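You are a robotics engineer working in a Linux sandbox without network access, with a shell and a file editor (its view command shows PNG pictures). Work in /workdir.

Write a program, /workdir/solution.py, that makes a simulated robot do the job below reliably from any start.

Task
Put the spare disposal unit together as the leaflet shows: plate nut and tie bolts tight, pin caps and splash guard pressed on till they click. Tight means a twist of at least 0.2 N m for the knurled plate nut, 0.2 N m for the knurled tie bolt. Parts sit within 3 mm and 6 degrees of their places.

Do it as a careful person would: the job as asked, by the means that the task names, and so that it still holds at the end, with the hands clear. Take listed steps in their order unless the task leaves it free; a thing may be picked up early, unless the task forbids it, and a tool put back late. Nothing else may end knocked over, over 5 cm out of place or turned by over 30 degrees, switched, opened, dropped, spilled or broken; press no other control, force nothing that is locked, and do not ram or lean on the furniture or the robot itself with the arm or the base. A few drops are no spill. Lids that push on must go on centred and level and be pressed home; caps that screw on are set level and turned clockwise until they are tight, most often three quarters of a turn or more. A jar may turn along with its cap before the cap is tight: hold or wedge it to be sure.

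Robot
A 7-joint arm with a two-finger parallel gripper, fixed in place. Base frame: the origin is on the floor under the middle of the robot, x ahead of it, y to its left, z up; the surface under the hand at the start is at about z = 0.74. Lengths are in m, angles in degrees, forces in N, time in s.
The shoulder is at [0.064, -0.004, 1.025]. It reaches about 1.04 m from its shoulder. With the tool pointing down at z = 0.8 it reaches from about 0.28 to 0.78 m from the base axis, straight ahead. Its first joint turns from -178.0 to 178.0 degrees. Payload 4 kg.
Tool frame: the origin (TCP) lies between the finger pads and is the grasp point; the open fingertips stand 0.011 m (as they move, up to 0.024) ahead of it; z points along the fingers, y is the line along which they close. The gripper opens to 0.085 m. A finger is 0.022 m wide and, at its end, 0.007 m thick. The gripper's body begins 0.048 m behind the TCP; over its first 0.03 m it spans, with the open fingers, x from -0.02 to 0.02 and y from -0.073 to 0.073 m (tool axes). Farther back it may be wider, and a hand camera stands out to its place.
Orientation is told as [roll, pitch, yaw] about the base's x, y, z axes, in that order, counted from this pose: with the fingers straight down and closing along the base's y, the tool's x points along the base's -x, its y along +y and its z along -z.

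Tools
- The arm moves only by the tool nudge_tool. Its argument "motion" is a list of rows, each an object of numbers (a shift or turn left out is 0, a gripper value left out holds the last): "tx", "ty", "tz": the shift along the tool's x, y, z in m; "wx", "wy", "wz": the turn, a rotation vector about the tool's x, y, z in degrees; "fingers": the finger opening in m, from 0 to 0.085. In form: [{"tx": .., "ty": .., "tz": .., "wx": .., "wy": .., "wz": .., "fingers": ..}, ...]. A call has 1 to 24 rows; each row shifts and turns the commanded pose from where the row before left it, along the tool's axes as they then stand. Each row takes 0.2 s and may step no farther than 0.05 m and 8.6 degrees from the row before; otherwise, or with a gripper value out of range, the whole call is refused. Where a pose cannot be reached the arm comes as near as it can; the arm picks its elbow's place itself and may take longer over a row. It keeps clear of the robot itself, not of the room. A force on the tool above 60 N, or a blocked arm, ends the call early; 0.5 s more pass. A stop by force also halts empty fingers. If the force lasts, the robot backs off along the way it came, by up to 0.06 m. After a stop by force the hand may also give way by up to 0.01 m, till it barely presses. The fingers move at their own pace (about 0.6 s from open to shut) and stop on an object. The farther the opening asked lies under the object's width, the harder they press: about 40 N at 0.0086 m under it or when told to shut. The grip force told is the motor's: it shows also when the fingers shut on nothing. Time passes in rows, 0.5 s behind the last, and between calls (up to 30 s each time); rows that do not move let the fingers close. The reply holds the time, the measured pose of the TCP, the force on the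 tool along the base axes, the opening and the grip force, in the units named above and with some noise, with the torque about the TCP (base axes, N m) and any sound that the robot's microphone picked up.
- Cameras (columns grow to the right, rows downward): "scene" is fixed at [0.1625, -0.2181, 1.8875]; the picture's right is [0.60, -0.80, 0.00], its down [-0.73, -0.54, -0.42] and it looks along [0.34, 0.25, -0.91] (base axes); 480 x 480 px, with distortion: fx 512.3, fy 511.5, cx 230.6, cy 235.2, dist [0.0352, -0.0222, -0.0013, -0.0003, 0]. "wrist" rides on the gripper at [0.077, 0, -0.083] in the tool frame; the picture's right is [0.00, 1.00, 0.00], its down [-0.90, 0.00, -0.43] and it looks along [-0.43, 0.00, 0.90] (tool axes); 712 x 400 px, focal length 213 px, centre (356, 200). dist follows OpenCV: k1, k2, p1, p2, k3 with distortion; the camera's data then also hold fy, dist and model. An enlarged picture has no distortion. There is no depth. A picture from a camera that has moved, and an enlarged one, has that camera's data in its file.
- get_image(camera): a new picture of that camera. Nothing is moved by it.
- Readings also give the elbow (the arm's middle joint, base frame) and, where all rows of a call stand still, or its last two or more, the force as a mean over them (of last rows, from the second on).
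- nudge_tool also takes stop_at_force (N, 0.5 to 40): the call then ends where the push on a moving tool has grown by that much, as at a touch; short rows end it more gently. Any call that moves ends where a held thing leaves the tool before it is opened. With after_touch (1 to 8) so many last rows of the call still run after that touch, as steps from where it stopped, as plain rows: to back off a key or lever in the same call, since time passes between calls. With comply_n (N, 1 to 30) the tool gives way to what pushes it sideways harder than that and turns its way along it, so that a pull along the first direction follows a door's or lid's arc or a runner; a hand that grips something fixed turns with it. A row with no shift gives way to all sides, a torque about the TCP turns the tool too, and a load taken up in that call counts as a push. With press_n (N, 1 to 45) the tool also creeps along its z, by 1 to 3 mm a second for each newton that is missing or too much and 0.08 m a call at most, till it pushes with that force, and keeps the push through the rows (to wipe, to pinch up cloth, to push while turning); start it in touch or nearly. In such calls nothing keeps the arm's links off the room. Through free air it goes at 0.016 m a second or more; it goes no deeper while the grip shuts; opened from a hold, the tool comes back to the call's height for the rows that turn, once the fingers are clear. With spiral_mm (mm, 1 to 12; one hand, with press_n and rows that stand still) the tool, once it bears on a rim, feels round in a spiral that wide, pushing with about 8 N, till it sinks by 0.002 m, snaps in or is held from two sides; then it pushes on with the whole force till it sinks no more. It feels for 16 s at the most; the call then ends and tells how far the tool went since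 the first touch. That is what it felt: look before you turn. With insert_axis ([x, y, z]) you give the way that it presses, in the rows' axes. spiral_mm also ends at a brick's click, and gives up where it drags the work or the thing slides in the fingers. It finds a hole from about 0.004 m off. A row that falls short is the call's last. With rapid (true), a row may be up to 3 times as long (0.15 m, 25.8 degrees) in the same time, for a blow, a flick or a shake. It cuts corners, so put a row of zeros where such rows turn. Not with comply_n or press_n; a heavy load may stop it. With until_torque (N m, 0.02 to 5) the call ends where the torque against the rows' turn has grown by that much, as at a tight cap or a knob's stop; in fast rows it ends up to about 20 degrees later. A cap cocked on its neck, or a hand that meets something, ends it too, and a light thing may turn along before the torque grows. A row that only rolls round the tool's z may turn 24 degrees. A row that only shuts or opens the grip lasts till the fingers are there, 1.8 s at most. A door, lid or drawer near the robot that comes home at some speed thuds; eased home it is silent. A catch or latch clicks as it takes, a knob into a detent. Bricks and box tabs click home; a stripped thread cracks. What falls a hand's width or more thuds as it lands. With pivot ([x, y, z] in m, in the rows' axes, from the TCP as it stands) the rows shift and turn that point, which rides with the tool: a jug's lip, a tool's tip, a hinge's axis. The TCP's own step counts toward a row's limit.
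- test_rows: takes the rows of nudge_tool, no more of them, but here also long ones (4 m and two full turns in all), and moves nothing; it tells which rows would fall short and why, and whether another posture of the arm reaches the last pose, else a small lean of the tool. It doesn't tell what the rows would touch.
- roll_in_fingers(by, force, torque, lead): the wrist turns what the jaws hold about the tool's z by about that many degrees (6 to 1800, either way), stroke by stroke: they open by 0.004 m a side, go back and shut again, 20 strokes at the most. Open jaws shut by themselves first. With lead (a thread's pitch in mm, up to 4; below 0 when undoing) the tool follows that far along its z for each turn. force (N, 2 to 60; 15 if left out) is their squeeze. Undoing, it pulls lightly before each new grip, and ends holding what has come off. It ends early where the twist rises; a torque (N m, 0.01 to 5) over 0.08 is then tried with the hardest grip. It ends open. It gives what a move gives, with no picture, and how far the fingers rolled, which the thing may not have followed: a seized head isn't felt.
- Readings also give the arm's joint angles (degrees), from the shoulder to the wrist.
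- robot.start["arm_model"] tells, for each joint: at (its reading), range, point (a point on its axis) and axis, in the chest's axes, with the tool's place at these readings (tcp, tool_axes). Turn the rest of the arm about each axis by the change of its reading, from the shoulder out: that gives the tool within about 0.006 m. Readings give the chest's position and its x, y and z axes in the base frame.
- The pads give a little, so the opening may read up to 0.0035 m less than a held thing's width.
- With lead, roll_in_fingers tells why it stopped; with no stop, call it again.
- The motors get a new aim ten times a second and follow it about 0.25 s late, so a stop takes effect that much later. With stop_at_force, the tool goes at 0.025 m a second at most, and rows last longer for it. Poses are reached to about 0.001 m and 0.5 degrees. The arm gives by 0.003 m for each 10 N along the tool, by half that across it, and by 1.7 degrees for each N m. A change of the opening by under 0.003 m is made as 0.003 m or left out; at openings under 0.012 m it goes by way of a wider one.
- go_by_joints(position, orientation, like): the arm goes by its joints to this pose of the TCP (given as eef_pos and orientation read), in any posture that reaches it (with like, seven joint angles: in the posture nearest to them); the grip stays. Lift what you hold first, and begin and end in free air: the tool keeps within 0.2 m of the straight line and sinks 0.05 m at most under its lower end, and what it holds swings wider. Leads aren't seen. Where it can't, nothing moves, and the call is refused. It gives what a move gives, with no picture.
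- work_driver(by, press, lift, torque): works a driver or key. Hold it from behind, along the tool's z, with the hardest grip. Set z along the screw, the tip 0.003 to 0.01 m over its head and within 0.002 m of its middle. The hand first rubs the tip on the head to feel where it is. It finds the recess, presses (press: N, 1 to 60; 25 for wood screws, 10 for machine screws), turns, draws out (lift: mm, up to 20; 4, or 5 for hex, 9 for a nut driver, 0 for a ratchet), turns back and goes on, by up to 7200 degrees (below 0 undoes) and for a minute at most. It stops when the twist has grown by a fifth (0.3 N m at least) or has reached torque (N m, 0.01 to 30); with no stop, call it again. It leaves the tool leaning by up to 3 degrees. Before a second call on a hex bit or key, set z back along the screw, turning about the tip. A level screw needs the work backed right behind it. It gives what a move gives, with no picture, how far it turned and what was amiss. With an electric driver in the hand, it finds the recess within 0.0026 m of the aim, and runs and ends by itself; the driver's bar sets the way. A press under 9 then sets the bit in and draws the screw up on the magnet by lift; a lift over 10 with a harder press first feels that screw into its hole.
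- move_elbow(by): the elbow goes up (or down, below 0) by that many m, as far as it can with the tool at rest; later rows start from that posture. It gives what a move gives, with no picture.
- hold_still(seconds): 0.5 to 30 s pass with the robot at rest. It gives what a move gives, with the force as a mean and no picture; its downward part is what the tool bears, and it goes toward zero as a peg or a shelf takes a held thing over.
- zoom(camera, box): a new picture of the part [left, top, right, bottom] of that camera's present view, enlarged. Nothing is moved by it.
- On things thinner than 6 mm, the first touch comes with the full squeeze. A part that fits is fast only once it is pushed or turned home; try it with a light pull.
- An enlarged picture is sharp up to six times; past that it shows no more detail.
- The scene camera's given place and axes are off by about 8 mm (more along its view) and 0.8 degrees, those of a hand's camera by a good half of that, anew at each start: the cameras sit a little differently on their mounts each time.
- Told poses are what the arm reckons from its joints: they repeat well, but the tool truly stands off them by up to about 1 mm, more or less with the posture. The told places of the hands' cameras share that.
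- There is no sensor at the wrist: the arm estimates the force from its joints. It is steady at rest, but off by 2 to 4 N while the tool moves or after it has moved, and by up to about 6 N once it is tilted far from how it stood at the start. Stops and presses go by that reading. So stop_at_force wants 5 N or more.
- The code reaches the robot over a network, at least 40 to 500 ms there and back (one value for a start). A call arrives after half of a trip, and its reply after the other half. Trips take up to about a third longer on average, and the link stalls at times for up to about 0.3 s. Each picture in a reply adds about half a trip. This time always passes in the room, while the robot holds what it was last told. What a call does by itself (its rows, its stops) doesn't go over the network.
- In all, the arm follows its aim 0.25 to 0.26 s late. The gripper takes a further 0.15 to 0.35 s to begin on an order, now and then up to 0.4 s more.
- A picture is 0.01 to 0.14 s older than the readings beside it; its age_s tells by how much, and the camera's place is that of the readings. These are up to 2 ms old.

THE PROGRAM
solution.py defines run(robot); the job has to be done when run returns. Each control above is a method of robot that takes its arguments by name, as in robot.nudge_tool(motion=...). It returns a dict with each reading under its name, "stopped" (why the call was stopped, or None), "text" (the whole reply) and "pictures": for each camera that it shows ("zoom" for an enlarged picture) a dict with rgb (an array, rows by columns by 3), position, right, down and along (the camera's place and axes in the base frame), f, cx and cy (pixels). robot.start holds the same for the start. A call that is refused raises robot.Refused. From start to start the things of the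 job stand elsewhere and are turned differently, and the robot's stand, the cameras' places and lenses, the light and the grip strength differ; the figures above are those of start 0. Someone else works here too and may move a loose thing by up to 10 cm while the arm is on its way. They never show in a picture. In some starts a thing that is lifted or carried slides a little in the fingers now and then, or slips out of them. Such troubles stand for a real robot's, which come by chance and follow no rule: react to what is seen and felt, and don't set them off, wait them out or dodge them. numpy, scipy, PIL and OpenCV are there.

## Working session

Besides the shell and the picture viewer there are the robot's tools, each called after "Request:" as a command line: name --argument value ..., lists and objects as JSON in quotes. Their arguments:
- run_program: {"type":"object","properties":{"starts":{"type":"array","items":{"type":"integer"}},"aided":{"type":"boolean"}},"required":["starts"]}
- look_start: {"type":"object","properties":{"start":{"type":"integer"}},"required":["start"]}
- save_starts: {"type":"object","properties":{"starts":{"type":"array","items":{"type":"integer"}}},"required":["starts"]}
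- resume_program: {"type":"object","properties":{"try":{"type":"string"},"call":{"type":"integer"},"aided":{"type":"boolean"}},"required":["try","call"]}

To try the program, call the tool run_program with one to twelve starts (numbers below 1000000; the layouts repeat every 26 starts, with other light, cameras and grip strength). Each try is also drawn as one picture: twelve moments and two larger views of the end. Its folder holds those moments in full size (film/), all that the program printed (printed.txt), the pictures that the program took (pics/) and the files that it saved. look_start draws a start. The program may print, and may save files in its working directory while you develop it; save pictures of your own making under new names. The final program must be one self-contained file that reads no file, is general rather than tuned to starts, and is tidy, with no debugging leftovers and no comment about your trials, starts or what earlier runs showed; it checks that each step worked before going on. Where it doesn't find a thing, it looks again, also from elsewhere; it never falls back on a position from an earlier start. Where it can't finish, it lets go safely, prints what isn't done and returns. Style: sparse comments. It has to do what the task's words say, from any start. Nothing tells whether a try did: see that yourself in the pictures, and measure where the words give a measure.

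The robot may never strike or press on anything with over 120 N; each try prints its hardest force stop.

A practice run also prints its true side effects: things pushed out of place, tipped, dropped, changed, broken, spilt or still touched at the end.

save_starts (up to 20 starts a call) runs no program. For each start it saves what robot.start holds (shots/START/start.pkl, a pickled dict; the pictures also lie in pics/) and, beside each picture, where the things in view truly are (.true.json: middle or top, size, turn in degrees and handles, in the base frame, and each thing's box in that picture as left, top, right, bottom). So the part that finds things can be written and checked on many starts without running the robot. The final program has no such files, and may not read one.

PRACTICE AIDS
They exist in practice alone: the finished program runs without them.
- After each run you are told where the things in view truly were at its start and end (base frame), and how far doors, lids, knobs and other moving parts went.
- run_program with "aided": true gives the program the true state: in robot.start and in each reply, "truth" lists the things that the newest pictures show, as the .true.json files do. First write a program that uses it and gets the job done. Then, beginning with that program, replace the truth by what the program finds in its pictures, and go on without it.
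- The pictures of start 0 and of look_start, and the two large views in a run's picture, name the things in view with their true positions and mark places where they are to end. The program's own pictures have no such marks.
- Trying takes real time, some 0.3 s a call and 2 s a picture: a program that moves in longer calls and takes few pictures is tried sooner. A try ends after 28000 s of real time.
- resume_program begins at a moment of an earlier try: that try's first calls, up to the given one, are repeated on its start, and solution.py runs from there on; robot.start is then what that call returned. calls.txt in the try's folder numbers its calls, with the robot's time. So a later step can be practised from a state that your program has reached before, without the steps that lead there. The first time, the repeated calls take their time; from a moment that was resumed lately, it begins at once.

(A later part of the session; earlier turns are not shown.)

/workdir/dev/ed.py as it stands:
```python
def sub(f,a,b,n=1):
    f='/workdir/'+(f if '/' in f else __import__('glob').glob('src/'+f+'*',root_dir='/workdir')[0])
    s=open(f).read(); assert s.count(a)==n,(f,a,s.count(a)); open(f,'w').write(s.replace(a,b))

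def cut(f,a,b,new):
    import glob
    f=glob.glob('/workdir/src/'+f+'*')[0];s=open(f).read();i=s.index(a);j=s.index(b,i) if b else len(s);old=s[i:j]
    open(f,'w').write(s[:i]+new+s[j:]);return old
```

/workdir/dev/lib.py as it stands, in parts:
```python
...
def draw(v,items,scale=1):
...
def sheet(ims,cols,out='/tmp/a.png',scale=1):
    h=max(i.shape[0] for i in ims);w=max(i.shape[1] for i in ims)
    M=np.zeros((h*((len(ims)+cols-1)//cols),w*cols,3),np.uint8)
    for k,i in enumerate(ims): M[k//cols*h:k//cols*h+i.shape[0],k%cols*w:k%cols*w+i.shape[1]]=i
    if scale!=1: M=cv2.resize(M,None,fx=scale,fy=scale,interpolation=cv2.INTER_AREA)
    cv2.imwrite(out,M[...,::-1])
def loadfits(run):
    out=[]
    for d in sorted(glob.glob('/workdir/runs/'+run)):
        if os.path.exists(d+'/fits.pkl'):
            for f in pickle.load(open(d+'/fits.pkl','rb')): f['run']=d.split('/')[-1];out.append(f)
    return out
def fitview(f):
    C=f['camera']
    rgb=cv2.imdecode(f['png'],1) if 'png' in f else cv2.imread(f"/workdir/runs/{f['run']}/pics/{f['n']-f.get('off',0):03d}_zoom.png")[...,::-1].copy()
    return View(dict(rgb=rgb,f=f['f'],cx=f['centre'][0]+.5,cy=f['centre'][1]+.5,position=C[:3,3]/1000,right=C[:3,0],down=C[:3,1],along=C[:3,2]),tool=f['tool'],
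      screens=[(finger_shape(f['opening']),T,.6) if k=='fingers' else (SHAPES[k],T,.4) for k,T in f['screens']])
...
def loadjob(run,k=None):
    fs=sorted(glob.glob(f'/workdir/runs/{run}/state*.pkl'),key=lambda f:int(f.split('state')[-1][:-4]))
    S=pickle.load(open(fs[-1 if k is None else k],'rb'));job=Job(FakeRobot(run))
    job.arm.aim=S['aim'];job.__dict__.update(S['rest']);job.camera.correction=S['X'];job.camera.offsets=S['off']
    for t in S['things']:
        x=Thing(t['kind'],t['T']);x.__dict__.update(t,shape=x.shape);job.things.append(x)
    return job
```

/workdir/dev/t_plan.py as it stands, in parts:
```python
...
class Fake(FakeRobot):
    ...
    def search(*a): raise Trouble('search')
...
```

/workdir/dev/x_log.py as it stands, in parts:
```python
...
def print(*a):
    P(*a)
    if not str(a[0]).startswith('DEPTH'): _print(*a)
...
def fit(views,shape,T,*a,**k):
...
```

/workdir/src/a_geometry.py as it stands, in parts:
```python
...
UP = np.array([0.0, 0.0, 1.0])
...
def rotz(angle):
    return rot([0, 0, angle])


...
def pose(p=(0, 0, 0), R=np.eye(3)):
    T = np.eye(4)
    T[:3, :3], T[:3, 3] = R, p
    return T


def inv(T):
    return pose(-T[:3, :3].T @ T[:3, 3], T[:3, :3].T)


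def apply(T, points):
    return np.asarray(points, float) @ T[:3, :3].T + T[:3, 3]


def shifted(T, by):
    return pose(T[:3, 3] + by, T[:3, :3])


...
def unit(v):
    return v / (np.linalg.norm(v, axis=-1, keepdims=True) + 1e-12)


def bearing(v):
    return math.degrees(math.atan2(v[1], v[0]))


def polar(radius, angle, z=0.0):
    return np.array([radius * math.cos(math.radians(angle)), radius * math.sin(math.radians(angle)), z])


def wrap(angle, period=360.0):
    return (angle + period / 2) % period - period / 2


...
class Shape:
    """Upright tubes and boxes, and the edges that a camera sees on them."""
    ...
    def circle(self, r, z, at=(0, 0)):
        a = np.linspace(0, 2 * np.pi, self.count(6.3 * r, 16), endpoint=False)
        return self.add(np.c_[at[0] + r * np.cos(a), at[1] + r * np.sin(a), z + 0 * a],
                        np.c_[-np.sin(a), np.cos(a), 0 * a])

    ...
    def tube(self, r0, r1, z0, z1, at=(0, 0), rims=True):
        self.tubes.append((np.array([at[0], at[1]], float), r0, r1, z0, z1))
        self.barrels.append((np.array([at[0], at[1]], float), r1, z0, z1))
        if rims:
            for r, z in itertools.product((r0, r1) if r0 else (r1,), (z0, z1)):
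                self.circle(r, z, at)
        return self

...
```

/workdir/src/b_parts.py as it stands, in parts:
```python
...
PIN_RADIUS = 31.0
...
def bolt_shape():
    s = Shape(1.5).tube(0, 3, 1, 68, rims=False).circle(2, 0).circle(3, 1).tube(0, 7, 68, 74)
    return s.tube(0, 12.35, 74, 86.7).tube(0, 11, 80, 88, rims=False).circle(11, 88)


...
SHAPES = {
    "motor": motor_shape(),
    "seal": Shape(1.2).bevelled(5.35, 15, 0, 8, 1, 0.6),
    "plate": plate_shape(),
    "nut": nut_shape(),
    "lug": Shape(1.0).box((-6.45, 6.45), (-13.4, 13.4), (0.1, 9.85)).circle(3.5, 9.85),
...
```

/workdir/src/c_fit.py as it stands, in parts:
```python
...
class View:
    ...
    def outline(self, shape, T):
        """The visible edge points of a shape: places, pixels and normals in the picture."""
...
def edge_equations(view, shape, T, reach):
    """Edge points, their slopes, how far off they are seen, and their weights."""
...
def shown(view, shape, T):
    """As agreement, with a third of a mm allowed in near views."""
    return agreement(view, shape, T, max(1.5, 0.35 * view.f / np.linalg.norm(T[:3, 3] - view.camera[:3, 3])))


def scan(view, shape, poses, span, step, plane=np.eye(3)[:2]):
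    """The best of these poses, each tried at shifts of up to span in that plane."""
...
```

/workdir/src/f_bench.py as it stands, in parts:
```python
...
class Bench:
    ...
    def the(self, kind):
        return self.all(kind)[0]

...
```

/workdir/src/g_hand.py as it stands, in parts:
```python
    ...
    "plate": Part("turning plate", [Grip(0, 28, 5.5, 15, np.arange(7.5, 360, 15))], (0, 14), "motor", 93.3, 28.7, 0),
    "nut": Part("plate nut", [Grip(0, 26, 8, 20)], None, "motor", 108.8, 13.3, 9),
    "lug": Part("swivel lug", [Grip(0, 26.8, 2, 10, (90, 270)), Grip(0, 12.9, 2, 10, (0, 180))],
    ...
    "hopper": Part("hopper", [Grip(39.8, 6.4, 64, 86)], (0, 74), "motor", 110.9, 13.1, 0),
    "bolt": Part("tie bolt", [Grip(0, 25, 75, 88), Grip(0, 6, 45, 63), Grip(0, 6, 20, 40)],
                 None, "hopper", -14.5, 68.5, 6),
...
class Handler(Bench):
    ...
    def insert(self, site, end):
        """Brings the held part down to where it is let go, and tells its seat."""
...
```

```bash
cd /workdir && python - <<'E'
import re,glob
import numpy as np
for fn in sorted(glob.glob('runs/01[23]_*/out.txt')):
    L=open(fn).read().split('\n')
    for i,l in enumerate(L):
        if 'left the tool' in l and 'TROUBLE' not in l:
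            k=[x for x in L[:i] if x.startswith('== install')][-1].split()[2]
            g=[x for x in L[:i] if re.search(r'1 rows f=',x)][-1]
            print(fn[5:16],k,'grip t',re.search(r't=(\d+)',g)[1],'| OUT',re.sub(' +',' ',l)[:95], l[-30:] if 'thud' in l else '')
    for a,b in zip(L,L[1:]):
        if 'check_grasp' in a and 'check_grasp' in b:
            ga,gb=[float(re.search(r'ag=([\d.]+)',x)[1]) for x in(a,b)]
            if gb-ga>0.06:
                for x in (a,b): print('  ',fn[5:16],re.sub(' +',' ',re.sub(r' d=.*ag=',' ag=',x)))
E
```

```text
012_start0/ seal grip t 105 | OUT  #42 t=110 go_by_joints -> [393.8 437.1 868.3] F[2.2, -2.9, 2.4] w=25.6/0 j3=1 j7=-30 heard: th e is now the measured one STOP
013_start12 bolt grip t 620 | OUT  #275 t=627 go_by_joints -> [ 662.9 -109.4 908.6] F[-0.7, 0.1, -5.3] w=14.0/0 j3=2 j7=-98 heard now the measured one STOP thud
   013_start12  fit#293 check_grasp bolt [614.57 169.84 948.05] tilt 1.0 yaw -59.7 ag=0.73 n=202 err=[ 1.9 -3.8 0. ]
   013_start12  fit#293 check_grasp bolt [616.59 166.67 947.96] tilt 0.3 yaw -59.7 ag=0.80 n=215 err=[ 3.6 -6.5 -0. ]
013_start2/ lug grip t 509 | OUT  #194 t=516 go_by_joints -> [641.7 295.2 924.9] F[1.6, -2.3, -1.8] w=17.3/0 j3=0 j7=-83 heard:  now the measured one STOP thud
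013_start9/ lug grip t 434 | OUT  #133 t=436 4 rows -> [514.9 211. 811.1] F[-1.4, 0.7, -0.9] w=17.2/0 j3=-2 j7=54 stopped in row 
   013_start9/  fit#255 check_grasp hopper [624.3 51.59 881.58] tilt 0.0 yaw 29.5 ag=0.46 n=508 err=[0.7 1.5 4.4]
   013_start9/  fit#255 check_grasp hopper [624.47 51.25 876.66] tilt 0.3 yaw 29.8 ag=0.69 n=512 err=[ 1.2 1.1 -0.6]
   013_start9/  fit#346 check_grasp bolt [663.82 120.87 948.05] tilt 1.3 yaw -75.4 ag=0.59 n=241 err=[-0.6 2.1 1. ]
   013_start9/  fit#346 check_grasp bolt [666.51 113.89 948.84] tilt 0.6 yaw -75.4 ag=0.67 n=231 err=[ 1.9 -4.1 1.8]
   013_start9/  fit#361 check_grasp bolt [663.6 116.61 911.33] tilt 0.5 yaw -75.3 ag=0.43 n=233 err=[ 5.7 -22.1 -4.7]
   013_start9/  fit#361 check_grasp bolt [659.45 136.6 916.63] tilt 14.9 yaw -75.3 ag=0.51 n=235 err=[ 4.1 -13.4 -0.8]
   013_start9/  fit#405 check_grasp bolt [668.08 119.01 910.92] tilt 0.2 yaw -30.3 ag=0.83 n=227 err=[1. 1.1 0.9]
   013_start9/  fit#405 check_grasp bolt [671.12 117.11 911.35] tilt 0.2 yaw -30.3 ag=0.92 n=229 err=[ 3.9 -0.8 1.3]
   013_start9/  fit#420 check_grasp bolt [663.81 120.24 909.44] tilt 1.7 yaw -30.6 ag=0.70 n=229 err=[ 2.7 -0.7 0.4]
   013_start9/  fit#420 check_grasp bolt [671.08 115.91 910.82] tilt 5.1 yaw -30.5 ag=0.93 n=233 err=[ 5.6 -2.4 1.6]
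```

```bash
cd /workdir && cat > /tmp/t.py <<'E'
import sys; sys.path.insert(0,'/workdir/dev')
from lib import *
ims=[]
old=SHAPES['plate']
def plate2():
    s = Shape(2.0).tube(5.3, 44.7, 0, 4, rims=False).tube(6.2, 14, 3, 15, rims=False)
    s.barrels.clear(); s.spacing=1
    for side in (0, 180):
        s.tube(0, 2.95, 4, 21.2, polar(PIN_RADIUS, side), rims=False).circle(2.15, 22, polar(PIN_RADIUS, side))
        for dot in range(50, 131, 20):
            s.circle(2, 4, polar(36.1, side + dot))
    return s
new=plate2()
for f in loadfits('013_*'):
    if f['kind']!='plate' or f['n']>120: continue
    v=fitview(f);t=[t for t in f['truth'] if 'turning plate' in t['name']]
    out=[]
    for sh in (old,new):
        sc=np.array([shown(v,sh,f['T']@pose(R=rotz(a))) for a in range(-90,90,1)])
        i=sc.argmax();far=np.abs(wrap(np.arange(180)-i,180))>8
        T=scan(v,sh,[f['T']@pose(R=rotz(a)) for a in range(0,180,2)],1.2,.6)
        out.append(f"best {i-90:3d} {sc[i]:.2f} next {sc[far].max():.2f} scan {wrap(bearing(T[:,0])-bearing(f['T'][:,0]),180):.0f}")
    print(f['run'],f['n'],f['who'],round(bearing(f['T'][:,0]),1),t and t[0]['yaw'],*out,sep=' | ')
    if f['run'].endswith('t2') and f['who'] in('confirm','inspect'): ims.append(draw(v,[(old,f['T'])]))
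sheet(ims,2)
E
python /tmp/t.py
```

```text
013_start12 | 58 | confirm | 176.9 | 177.0 | best   0 0.91 next 0.74 scan 0 | best   0 0.99 next 0.56 scan 0
013_start12 | 66 | check_grasp | 90.3 | 90.0 | best   0 0.87 next 0.70 scan 0 | best   0 0.95 next 0.50 scan 0
013_start12 | 68 | check_grasp | 90.3 | 90.0 | best   0 0.89 next 0.75 scan 0 | best   0 0.93 next 0.55 scan 0
013_start12 | 74 | inspect | 90.3 | 90.0 | best   0 0.91 next 0.74 scan 0 | best   0 0.94 next 0.52 scan 0
013_start12 | 120 | sight | 90.3 | 90.0 | best   0 0.98 next 0.80 scan 0 | best   0 0.98 next 0.57 scan 0
013_start2 | 58 | confirm | 68.1 | 68.0 | best   0 0.82 next 0.66 scan 0 | best   0 0.87 next 0.46 scan 0
013_start2 | 66 | check_grasp | 84.9 | 105.0 | best  20 0.83 next 0.66 scan 20 | best  20 0.91 next 0.51 scan 20
013_start2 | 68 | check_grasp | 90.5 | 110.0 | best  20 0.86 next 0.68 scan 20 | best  20 0.90 next 0.51 scan 20
013_start2 | 74 | inspect | 90.5 | 110.0 | best  20 0.87 next 0.71 scan 20 | best  20 0.96 next 0.51 scan 20
013_start2 | 119 | sight | 90.5 | 109.0 | best  19 0.92 next 0.79 scan 18 | best  19 0.87 next 0.58 scan 18
013_start9 | 59 | confirm | -1.3 | -1.0 | best   0 0.90 next 0.73 scan 0 | best   0 0.98 next 0.53 scan 0
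013_start9 | 67 | check_grasp | -90.0 | -90.0 | best   0 0.84 next 0.72 scan 0 | best   0 0.96 next 0.62 scan 0
013_start9 | 69 | check_grasp | -90.0 | -90.0 | best   0 0.86 next 0.76 scan 0 | best   0 0.97 next 0.65 scan 0
013_start9 | 75 | inspect | -89.9 | -90.0 | best   0 0.92 next 0.79 scan 0 | best   0 0.96 next 0.56 scan 0
013_start9 | 120 | sight | -89.9 | -90.0 | best   0 0.97 next 0.78 scan 0 | best   0 0.97 next 0.55 scan 0
```

View /tmp/a.png

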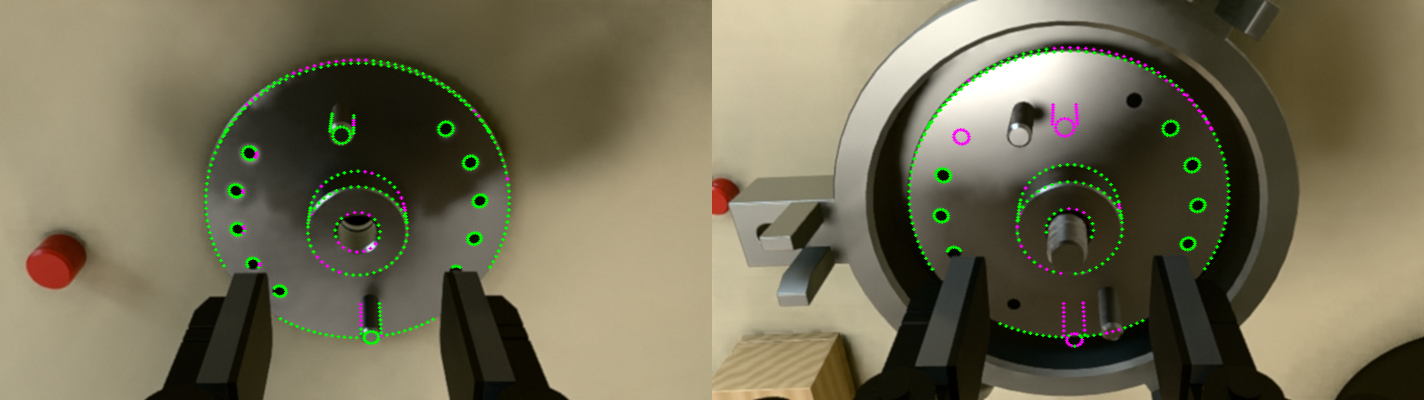

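```bash
cd /workdir && for r in 013_start9 013_start12 013_start7; do grep -h "DEPTH" runs/$r/out.txt | sed 's/DEPTH //; s/ \+/ /g' | tr '\n' ';'; echo; grep -h " inspect " runs/$r/out.txt | sed -E 's/ d=.*ag=/ ag=/; s/ +/ /g' ; done; F='s/ d=.* r=/ r=/; s/\{.stop_at_force.: ([0-9]+)\}/sf\1/; s/ +/ /g'; sed -n 360,383p runs/013_start12/out.txt | sed -E "$F" | cut -c1-170
```

```text
seal [0.67 0.4 1.76];plate [-0.35 0.07 -0.13];nut [ 0.42 -0.76 1.35];lug [-0.18 -0.06 -0.24];lug [ 0.36 0.39 -0.02];cap [-0.35 0.17 0.55];cap [-0.38 0.28 0.68];ring [ 0.14 -0.21 -0.15];gasket [ 0.25 -0.24 -0.96];hopper [-0.09 -0.73 -0.22];bolt [-0.49 -0. 0.87];bolt [0.15 2.23 2.82];bolt [-0.46 2.19 3.23];bolt [2.15 2.69 4.85];bolt [ 0.58 -0. 4.36];bolt [ 1.27 -0.39 3.9 ];bolt [ 1.06 -0.96 2.45];bolt [-0.92 -1.37 2.73];bolt [ 2.12 9.73 29.69];
 fit#55 inspect seal [624.82 50.77 825.37] tilt 0.1 yaw -15.0 ag=0.91 n=167 err=[0.8 0.8 0.7]
 fit#75 inspect plate [625.17 50.57 832.81] tilt 0.0 yaw -89.9 ag=0.92 n=429 err=[ 0.2 0.6 -0. ]
 fit#95 inspect nut [625.44 50.7 858.43] tilt 0.6 yaw -44.9 ag=0.73 n=220 err=[0.5 0.6 0.7]
 fit#105 inspect nut [626.01 50.34 850.25] tilt 0.9 yaw -89.9 ag=0.72 n=220 err=[0.9 0.2 1.5]
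 fit#125 inspect lug [625.14 19.31 836.04] tilt 0.6 yaw 89.8 ag=0.99 n=95 err=[ 0.2 0.3 -1. ]
 fit#159 inspect lug [625.22 81.39 836.25] tilt 0.4 yaw 90.1 ag=0.99 n=97 err=[ 0.2 0.4 -0.8]
 fit#181 inspect cap [626.42 19.68 847.89] tilt 0.6 yaw -29.9 ag=0.95 n=154 err=[0.4 0.6 0.8]
 fit#203 inspect cap [625.33 81.66 847.94] tilt 0.5 yaw -45.1 ag=0.93 n=154 err=[0.3 0.6 0.9]
 fit#223 inspect ring [625.71 50.4 825.24] tilt 0.1 yaw -45.1 ag=0.86 n=502 err=[0.7 0.4 1. ]
 fit#243 inspect gasket [625.31 49.98 845.34] tilt 0.3 yaw -14.9 ag=0.87 n=168 err=[0.3 1. 0.2]
 fit#264 inspect hopper [625.42 50.79 850.76] tilt 0.1 yaw 29.5 ag=0.87 n=553 err=[ 0.8 0.8 -0.4]
 fit#309 inspect bolt [ 479.36 -148.73 764.7 ] tilt 0.4 yaw 59.9 ag=0.71 n=107 err=[-1.8 -5.5 -0.3]
seal [-0.75 -0.01 -0.71];plate [-0.26 -0.22 -0.38];nut [ 0. -0.81 1.44];lug [-0.11 -0.25 -0.08];lug [ 0.31 0.02 -0.16];cap [ 0.53 -0.41 0.73];cap [ 0.59 -0.02 0.56];ring [ 0.41 0.28 -0. ];gasket [-0.12 0.04 -0.06];hopper [ 0.5 -0.16 0.27];bolt [ 4.07 3.84 -0.94];
 fit#54 inspect seal [574.24 99.43 825.39] tilt 0.2 yaw 15.2 ag=0.93 n=170 err=[-0.8 -0.6 0.7]
 fit#74 inspect plate [573.84 99.72 832.72] tilt 0.1 yaw 90.3 ag=0.91 n=426 err=[-1.2 -0.3 -0.1]
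 fit#95 inspect nut [574.13 99.7 858.06] tilt 0.2 yaw -29.8 ag=0.76 n=220 err=[-0.9 -0.3 0.3]
 fit#105 inspect nut [573.7 99.48 850.83] tilt 0.2 yaw -89.9 ag=0.71 n=220 err=[-1.3 -0.6 2.1]
 fit#125 inspect lug [573.79 130.1 836.99] tilt 0.3 yaw 90.1 ag=0.98 n=106 err=[-0.2 0.1 -0. ]
 fit#145 inspect lug [574.19 68.55 836.6 ] tilt 0.3 yaw 90.2 ag=0.98 n=103 err=[-0.8 -0.5 -0.4]
 fit#167 inspect cap [574.63 130.27 847.71] tilt 0.3 yaw -44.9 ag=0.92 n=154 err=[-0.4 -0.7 0.7]
 fit#189 inspect cap [574.52 68.12 847.87] tilt 0.6 yaw -59.6 ag=0.89 n=155 err=[-0.5 -0.8 0.8]
 fit#209 inspect ring [574.47 100.4 825. ] tilt 0.2 yaw -29.7 ag=0.78 n=511 err=[-0.5 -0.6 0.8]
 fit#229 inspect gasket [574.92 100.16 845.44] tilt 0.1 yaw -29.8 ag=0.74 n=222 err=[-0.1 -0.8 0.3]
 fit#249 inspect hopper [574.47 99.85 850.88] tilt 0.1 yaw 30.4 ag=0.85 n=497 err=[ 0. -26.1 -0.3]
 fit#304 inspect bolt [615.46 170.51 856.07] tilt 0.6 yaw -59.7 ag=0.29 n=163 err=[ 1. -15.6 20.1]

 fit#285 confirm bolt [ 558.88 -207.84 743.02] tilt 83.6 yaw -98.3 r=[ 0.02 0.41 -0.02] ag=0.67 n=251 err=[-0. -0.2 -0.1]
 #286 t=651 2 rows -> [ 546.7 -295. 800.2] F[-1.9, 0.2, 1.3] w=34.7/0 j3=-3 j7=134 
 #287 t=653 7 rows sf8 -> [ 547.2 -294.8 768.9] F[-1.6, -0.9, 1.4] w=34.7/0 j3=-2 j7=136 
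 #288 t=655 1 rows f=16.0 -> [ 547.1 -294.9 769. ] F[-1.9, -0.9, 1.4] w=24.9/42 j3=-2 j7=136 
 #289 t=656 4 rows -> [ 547.1 -294.7 813.8] F[-1.1, 0.0, 1.1] w=24.9/42 j3=-2 j7=133 
 #290 t=659 11 rows -> [ 546.8 -294.9 1104.9] F[-1.8, -1.0, 1.0] w=24.9/43 j3=-4 j7=120 
 #291 t=665 go_by_joints -> [ 606.2 183.4 1104.9] F[-0.3, -0.6, -0.9] w=24.9/41 j3=1 j7=76 
 #292 t=666 4 rows -> [ 606.1 183.8 1038.4] F[0.2, 0.5, -2.3] w=24.9/41 j3=1 j7=68 
 fit#293 check_grasp bolt [614.57 169.84 948.05] tilt 1.0 yaw -59.7 r=[-0.14 0.83 0.17] ag=0.73 n=202 err=[ 1.9 -3.8 0. ]
 fit#293 check_grasp bolt [616.59 166.67 947.96] tilt 0.3 yaw -59.7 r=[-0.22 0.07 0.23] ag=0.80 n=215 err=[ 3.6 -6.5 -0. ]
 #294 t=669 8 rows sf8 -> [ 603.7 186.8 1001.1] F[-1.9, 1.3, -2.8] w=24.9/42 j3=1 j7=64 
 fit#295 check_grasp bolt [614.31 169.63 910.3 ] tilt 0.3 yaw -59.7 r=[-0.03 -0. 0.04] ag=0.82 n=215 err=[ 4.2 -6.6 0.3]
 fit#295 check_grasp bolt [614.92 168.59 910.29] tilt 0.2 yaw -59.7 r=[-0.02 -0.16 -0.01] ag=0.82 n=214 err=[ 4.8 -7.5 0.3]
 fit#296 sight hopper [575.03 100.34 850.87] tilt 0.1 yaw 30.4 r=[ 0. -0. -0.] ag=0.81 n=611 err=[ 0.6 -25.6 -0.3]
 #297 t=671 2 rows -> [604.2 187. 998.1] F[-0.8, 1.3, -2.4] w=24.9/42 j3=1 j7=64 
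 #298 t=672 24 rows sf8 -> [604.4 187.4 995.9] F[-2.2, 0.9, -0.6] w=24.9/41 j3=1 j7=64 stopped in row 5 (force) STOP 
 #299 t=675 24 rows sf12 -> [606.3 189.2 992.4] F[-1.9, 0.8, 1.7] w=24.9/42 j3=1 j7=62 stopped in row 8 (force) STOP 
 #300 t=680 24 rows sf16 -> [608.4 189.7 942.8] F[0.3, 2.3, -1.3] w=25.2/42 j3=1 j7=57 
 #301 t=682 6 rows sf16 -> [608.5 191.3 932. ] F[2.3, 5.5, 0.8] w=25.2/42 j3=2 j7=56 
DEPTH bolt [ 4.07 3.84 -0.94]
 #302 t=684 1 rows f=33.0 -> [608.5 191.4 931.9] F[-0.2, 2.3, -0.8] w=33.6/0 j3=2 j7=56 
 #303 t=686 4 rows -> [608. 189.2 966.1] F[-1.5, 0.8, -1.5] w=33.6/0 j3=1 j7=59 
 fit#304 inspect bolt [615.46 170.51 856.07] tilt 0.6 yaw -59.7 r=[-0.36 -0.2 0.43] ag=0.29 n=163 err=[ 1. -15.6 20.1]
 TROUBLE in install it is not seen in its place
```

```bash
cd /workdir && cat > /tmp/t.py <<'E'
import sys; sys.path.insert(0,'/workdir/dev')
from lib import *
ims=[]
sh=SHAPES['bolt']
for f in loadfits('013_*')+loadfits('012_start0'):
    if f['kind']!='bolt' or f['who']!='check_grasp' or 'truth' not in f or (f['run'][-1],f['n']) not in[('9',391),('9',393),('9',346),('2',293),('9',303)]: continue
    v=fitview(f);T=f['T'];m=apply(T,44*UP)
    c=min((1000*np.array(t['centre']) for t in f['truth'] if 'tie bolt' in t['name']),key=lambda c:np.linalg.norm(c-m))
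    c=c+([.4,.6,0] if f['run'][-1]=='9' else [-.6,-.4,0])
    T=shifted(T,c-m)
    ax=v.camera[:3,:3]; d=unit((c-v.camera[:3,3])*[1,1,0]); ax=np.c_[d,np.cross(UP,d),UP]
    T=fit([v],sh,T,[.01,1,1,2,.01,0],(6,4,3,2,2),ax,c)
    P,sl,off,w=edge_equations(v,sh,T,4)
    L=apply(inv(T),P);r=np.hypot(L[:,0],L[:,1]);rad=np.c_[L[:,:2]/r[:,None],0*r]@T[:3,:3].T
    sr=(sl*rad).sum(1);sz=sl@T[:3,2]
    out=[]
    for name,mask in [('thread',(abs(r-3)<.1)&(L[:,2]<16)&(L[:,2]>1.1)),('shank',(abs(r-3)<.1)&(L[:,2]>22)),('collar',abs(r-7)<.1),('head',abs(r-12.35)<.1)]:
        k=mask&(abs(sr)>4*abs(sz));out.append(f'{name} dr {np.median(off[k]/sr[k]):.2f}' if k.any() else '')
    for rr,z in [(2,0),(3,1),(7,68),(12.35,74),(12.35,86.7),(11,88)]:
        k=(abs(r-rr)<.1)&(abs(L[:,2]-z)<.05)&(abs(sz)>1.5);out.append(f'z{z}:{np.median(off[k]/sz[k]):.2f}' if k.any() else '')
    print(f['n'],(apply(T,44*UP)-c).round(1),*out)
    _,uv,_=v.outline(sh,T);x=int(uv[:,0].mean())*3
    if len(ims)<6: ims+= [draw(v,[],3)[:,x-150:x+150],draw(v,[(sh,T)],3)[:,x-150:x+150]]
sheet(ims[:2]+ims[4:],4)
E
python /tmp/t.py
```

```text
293 [ 0.2  0.1 -0.1] thread dr 0.01 shank dr -0.07 collar dr -0.13  z0:-0.28 z1:0.07 z68:0.94 z74:0.48 z86.7:-0.23 z88:0.00
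303 [-0.1  0.   0. ] thread dr -0.23 shank dr -0.23   z0:0.10 z1:-0.38 z68:-0.64 z74:0.50 z86.7:-0.14 z88:-0.03
346 [-0.1 -0.   0.3] thread dr -0.83 shank dr -0.36 collar dr 0.08  z0:-0.28 z1:-0.42 z68:0.96 z74:0.56 z86.7:0.07 z88:0.25
391 [0.2 0.3 0.3] thread dr -0.10 shank dr -0.22 collar dr 0.08  z0:0.09 z1:-0.23 z68:0.72 z74:0.53 z86.7:0.36 z88:0.13
393 [0.3 0.4 0.2] thread dr -0.20 shank dr -0.20 collar dr 0.03  z0:-0.34 z1:-0.44 z68:0.01 z74:0.16 z86.7:0.02 z88:-0.65
```

View /tmp/a.png

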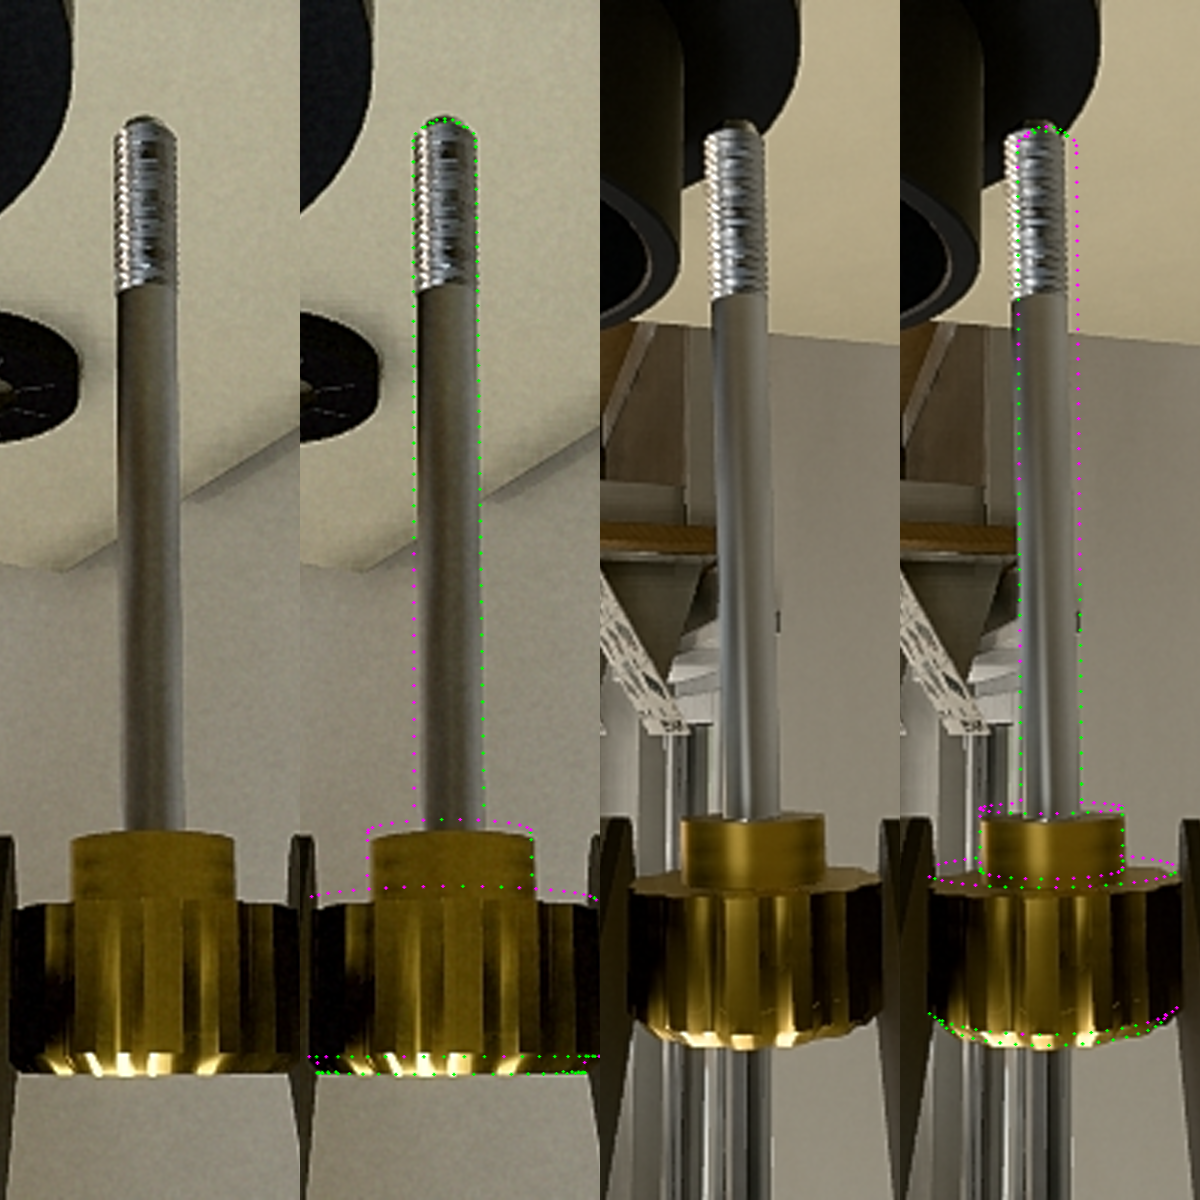

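```bash
cd /workdir/dev && python - <<'E'
from ed import sub,cut
cut('b_','def bolt_shape','def block_shape','''def bolt_shape():
    s = Shape(1.5).tube(0, 2.92, 1.4, 16.5, rims=False).tube(0, 2.75, 16.5, 69, rims=False)
    s.tube(0, 7, 69, 75).tube(0, 12.35, 75, 86.7).tube(0, 11, 80, 88, rims=False).circle(11, 88)
    s.spacing = 0.25
    return s.circle(1.7, 0)


''')
E
cd ..; cat > /tmp/t.py <<'E'
import sys; sys.path.insert(0,'/workdir/dev')
from lib import *
sh=SHAPES['bolt']
for f in loadfits('013_*'):
    if f['kind']!='bolt' or f['who']!='check_grasp' or f['n'] in(355,361): continue
    v=fitview(f);T=f['T'];m=apply(T,44*UP)
    c=min((1000*np.array(t['centre']) for t in f['truth'] if 'tie bolt' in t['name']),key=lambda c:np.linalg.norm(c-m))
    c=c+([.4,.6,0] if f['run'][-1]=='9' else [-.6,-.4,0])
    d=unit((c-v.camera[:3,3])*[1,1,0]); ax=np.c_[d,np.cross(UP,d),UP]
    T=shifted(T,c-m)
    for i in range(3): T=fit([v],sh,T,[3,2,2,3,3,0],(8,6,4,3,2,2),ax,c)
    P,sl,off,w=edge_equations(v,sh,T,4)
    L=apply(inv(T),P);r=np.hypot(L[:,0],L[:,1]);rad=np.c_[L[:,:2]/r[:,None],0*r]@T[:3,:3].T
    sr=(sl*rad).sum(1);sz=sl@T[:3,2]
    out=[]
    for name,rr in [('th',2.92),('sh',2.75),('co',7),('he',12.35)]:
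        k=(abs(r-rr)<.05)&(abs(sr)>4*abs(sz));out.append(f'{name} {np.median(off[k]/sr[k]):.2f}' if k.any() else '')
    for rr,z in [(1.7,0),(7,69),(12.35,75),(12.35,86.7),(11,88)]:
        k=(abs(r-rr)<.1)&(abs(L[:,2]-z)<.05)&(abs(sz)>1.5);out.append(f'z{z}:{np.median(off[k]/sz[k]):.2f}' if k.any() else '')
    print(f['n'],((apply(T,44*UP)-c)@ax).round(1),np.degrees(T[:3,2]@ax)[:2].round(1),f'{shown(v,sh,T):.2f}',*out)
E
python /tmp/t.py
```

```text
293 [-0.1  0.4 -0.2] [1.7 0. ] 0.81 th 0.04 sh 0.00 co -0.09  z0:0.01 z69:-0.01 z75:-0.01 z86.7:-0.20 z88:0.05
295 [0.3 0.9 0.2] [ 0.8 -0.1] 0.91 th 0.01 sh 0.02 co -0.04  z0:-0.03 z69:-0.02 z75:-0.01 z86.7:-0.17 z88:0.03
300 [-1.3 -0.1 -0.4] [-0.7  0.6] 0.81 th -0.08 sh -0.16   z0:-0.04 z69:0.07 z75:0.06 z86.7:0.01 z88:0.18
303 [-1.3  0.2 -1. ] [-1.8  0.2] 0.88 th -0.07 sh 0.01   z0:-0.02 z69:0.13 z75:0.01 z86.7:-0.02 z88:-0.02
346 [-0.7 -0.5  0.3] [0.2 1.9] 0.83 th -0.01 sh 0.05 co -0.42  z0:0.05 z69:-0.03 z75:0.01 z86.7:-0.02 z88:0.02
348 [-0.9 -0.   0.3] [0.2 1.2] 0.84 th 0.06 sh 0.06 co -0.12  z0:0.10 z69:-0.01 z75:-0.01 z86.7:-0.02 z88:0.02
391 [-0.9  0.4  0.1] [-1.5 -0.2] 0.97 th -0.01 sh 0.02 co -0.04  z0:0.02 z69:0.10 z75:0.01 z86.7:0.14 z88:-0.00
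393 [-0.4  0.6 -0.7] [-1.4 -0.2] 0.95 th -0.02 sh 0.01 co -0.04  z0:-0.02 z69:0.06 z75:0.01 z86.7:0.23 z88:0.03
399 [-0.7  0.4  0.2] [-1.4 -0.2] 0.96 th -0.02 sh 0.01 co -0.07  z0:-0.04 z69:0.06 z75:0.02 z86.7:0.15 z88:0.03
405 [-0.8  0.7 -0.2] [-0.6 -0.1] 0.96 th -0.03 sh -0.00 co -0.05  z0:-0.02 z69:0.02 z75:0.02 z86.7:0.08 z88:0.02
412 [-2.   0.5 -0.3] [-3.  -1.6] 0.98 th -0.03 sh -0.00 co -0.03  z0:-0.03 z69:0.10 z75:0.05 z86.7:-0.02 z88:0.03
420 [-0.4  0.1 -0.4] [-4.  -0.6] 0.97 th -0.02 sh -0.01 co -0.02  z0:-0.07 z69:0.15 z75:0.01 z86.7:-0.01 z88:0.04
```

```bash
cd /workdir; cat > /tmp/t.py <<'E'
import sys; sys.path.insert(0,'/workdir/dev')
from lib import *
sh=SHAPES['nut'];ims=[]
for run in ['013_start2','013_start9','013_start12']:
  job=loadjob(run);M=job.the('motor').T
  for f in loadfits(run):
    if f['kind']!='nut' or f['who']=='check_grasp': continue
    v=fitview(f);T=f['T']
    z=[1000*t['centre'][2] for t in f['truth'] if 'plate nut' in t['name']][0]
    T=pose([*T[:2,3],{750:740,859:848.6,868:857.7}[round(z)]])
    for i in range(2): T=fit([v],sh,T,[2,2,0,0,0,0],(8,6,4,3,2,2))
    P,sl,off,w=edge_equations(v,sh,T,5)
    L=apply(inv(T),P);r=np.hypot(L[:,0],L[:,1]);rad=np.c_[L[:,:2]/r[:,None],0*r]@T[:3,:3].T
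    sr=(sl*rad).sum(1)
    print(f['n'],(T[:3,3]-M[:3,3]).round(1),f'{shown(v,sh,T):.2f}',*[f'{rr}: {np.percentile((off/sr)[abs(r-rr)<.02],[25,50,75])}' for rr in(12.95,12.6,12.7,10.8) if (abs(r-rr)<.02).any()])
    _,uv,_=v.outline(sh,T);x,y=(uv.mean(0)*2).astype(int)
    if run[-1]=='9': ims+=[draw(v,s,2)[max(0,y-200):y+200,x-190:x+190] for s in([],[(sh,T)])]
sheet(ims[:2]+ims[4:],4)
E
python /tmp/t.py
```

```text
78 [ -14.4 -127.5    0. ] 0.65 12.95: [-0.06  0.02  0.05] 12.6: [-0.12  0.11  0.57] 12.7: [-0.2   0.05  0.46] 10.8: [-0.02  0.16  0.38]
94 [ -0.2   0.1 117.7] 0.74 12.95: [-0.05  0.    0.04] 12.6: [-0.05  0.19  0.52] 12.7: [-0.21  0.13  0.34] 10.8: [-0.22  0.07  0.37]
104 [ -0.3   0.1 108.6] 0.65 12.95: [0.04 0.07 0.11] 12.6: [0.38 0.61 1.26] 12.7: [0.03 0.26 0.4 ] 10.8: [-0.19  0.17  0.52]
79 [-162.7  324.2   -0. ] 0.80 12.95: [-0.05 -0.02 -0.01] 12.6: [-0.32  0.04  0.27] 12.7: [-0.19  0.08  0.26] 10.8: [-0.13  0.01  0.19]
95 [ -0.    0.1 117.7] 0.73 12.95: [-0.08 -0.04 -0.  ] 12.6: [-0.05  0.26  0.44] 12.7: [-0.    0.22  0.33] 10.8: [-0.09  0.13  0.37]
105 [ -0.3   0.  108.6] 0.63 12.95: [-0.09 -0.02  0.14] 12.6: [-0.04  0.55  0.86] 12.7: [0.03 0.14 0.38] 10.8: [-0.08  0.07  0.49]
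78 [-76.8 238.2   0. ] 0.67 12.95: [-0.26 -0.03 -0.01] 12.6: [-0.16  0.03  0.41] 12.7: [-0.23  0.23  0.32] 10.8: [-0.02  0.23  0.4 ]
95 [ -0.1  -0.2 117.7] 0.79 12.95: [-0.06 -0.02  0.01] 12.6: [-0.26  0.12  0.32] 12.7: [-0.29  0.03  0.25] 10.8: [-0.12  0.02  0.22]
105 [ -0.1   0.1 108.6] 0.69 12.95: [0.01 0.12 0.25] 12.6: [-0.06  0.29  1.07] 12.7: [-0.05  0.11  0.3 ] 10.8: [-0.23  0.04  0.26]
```

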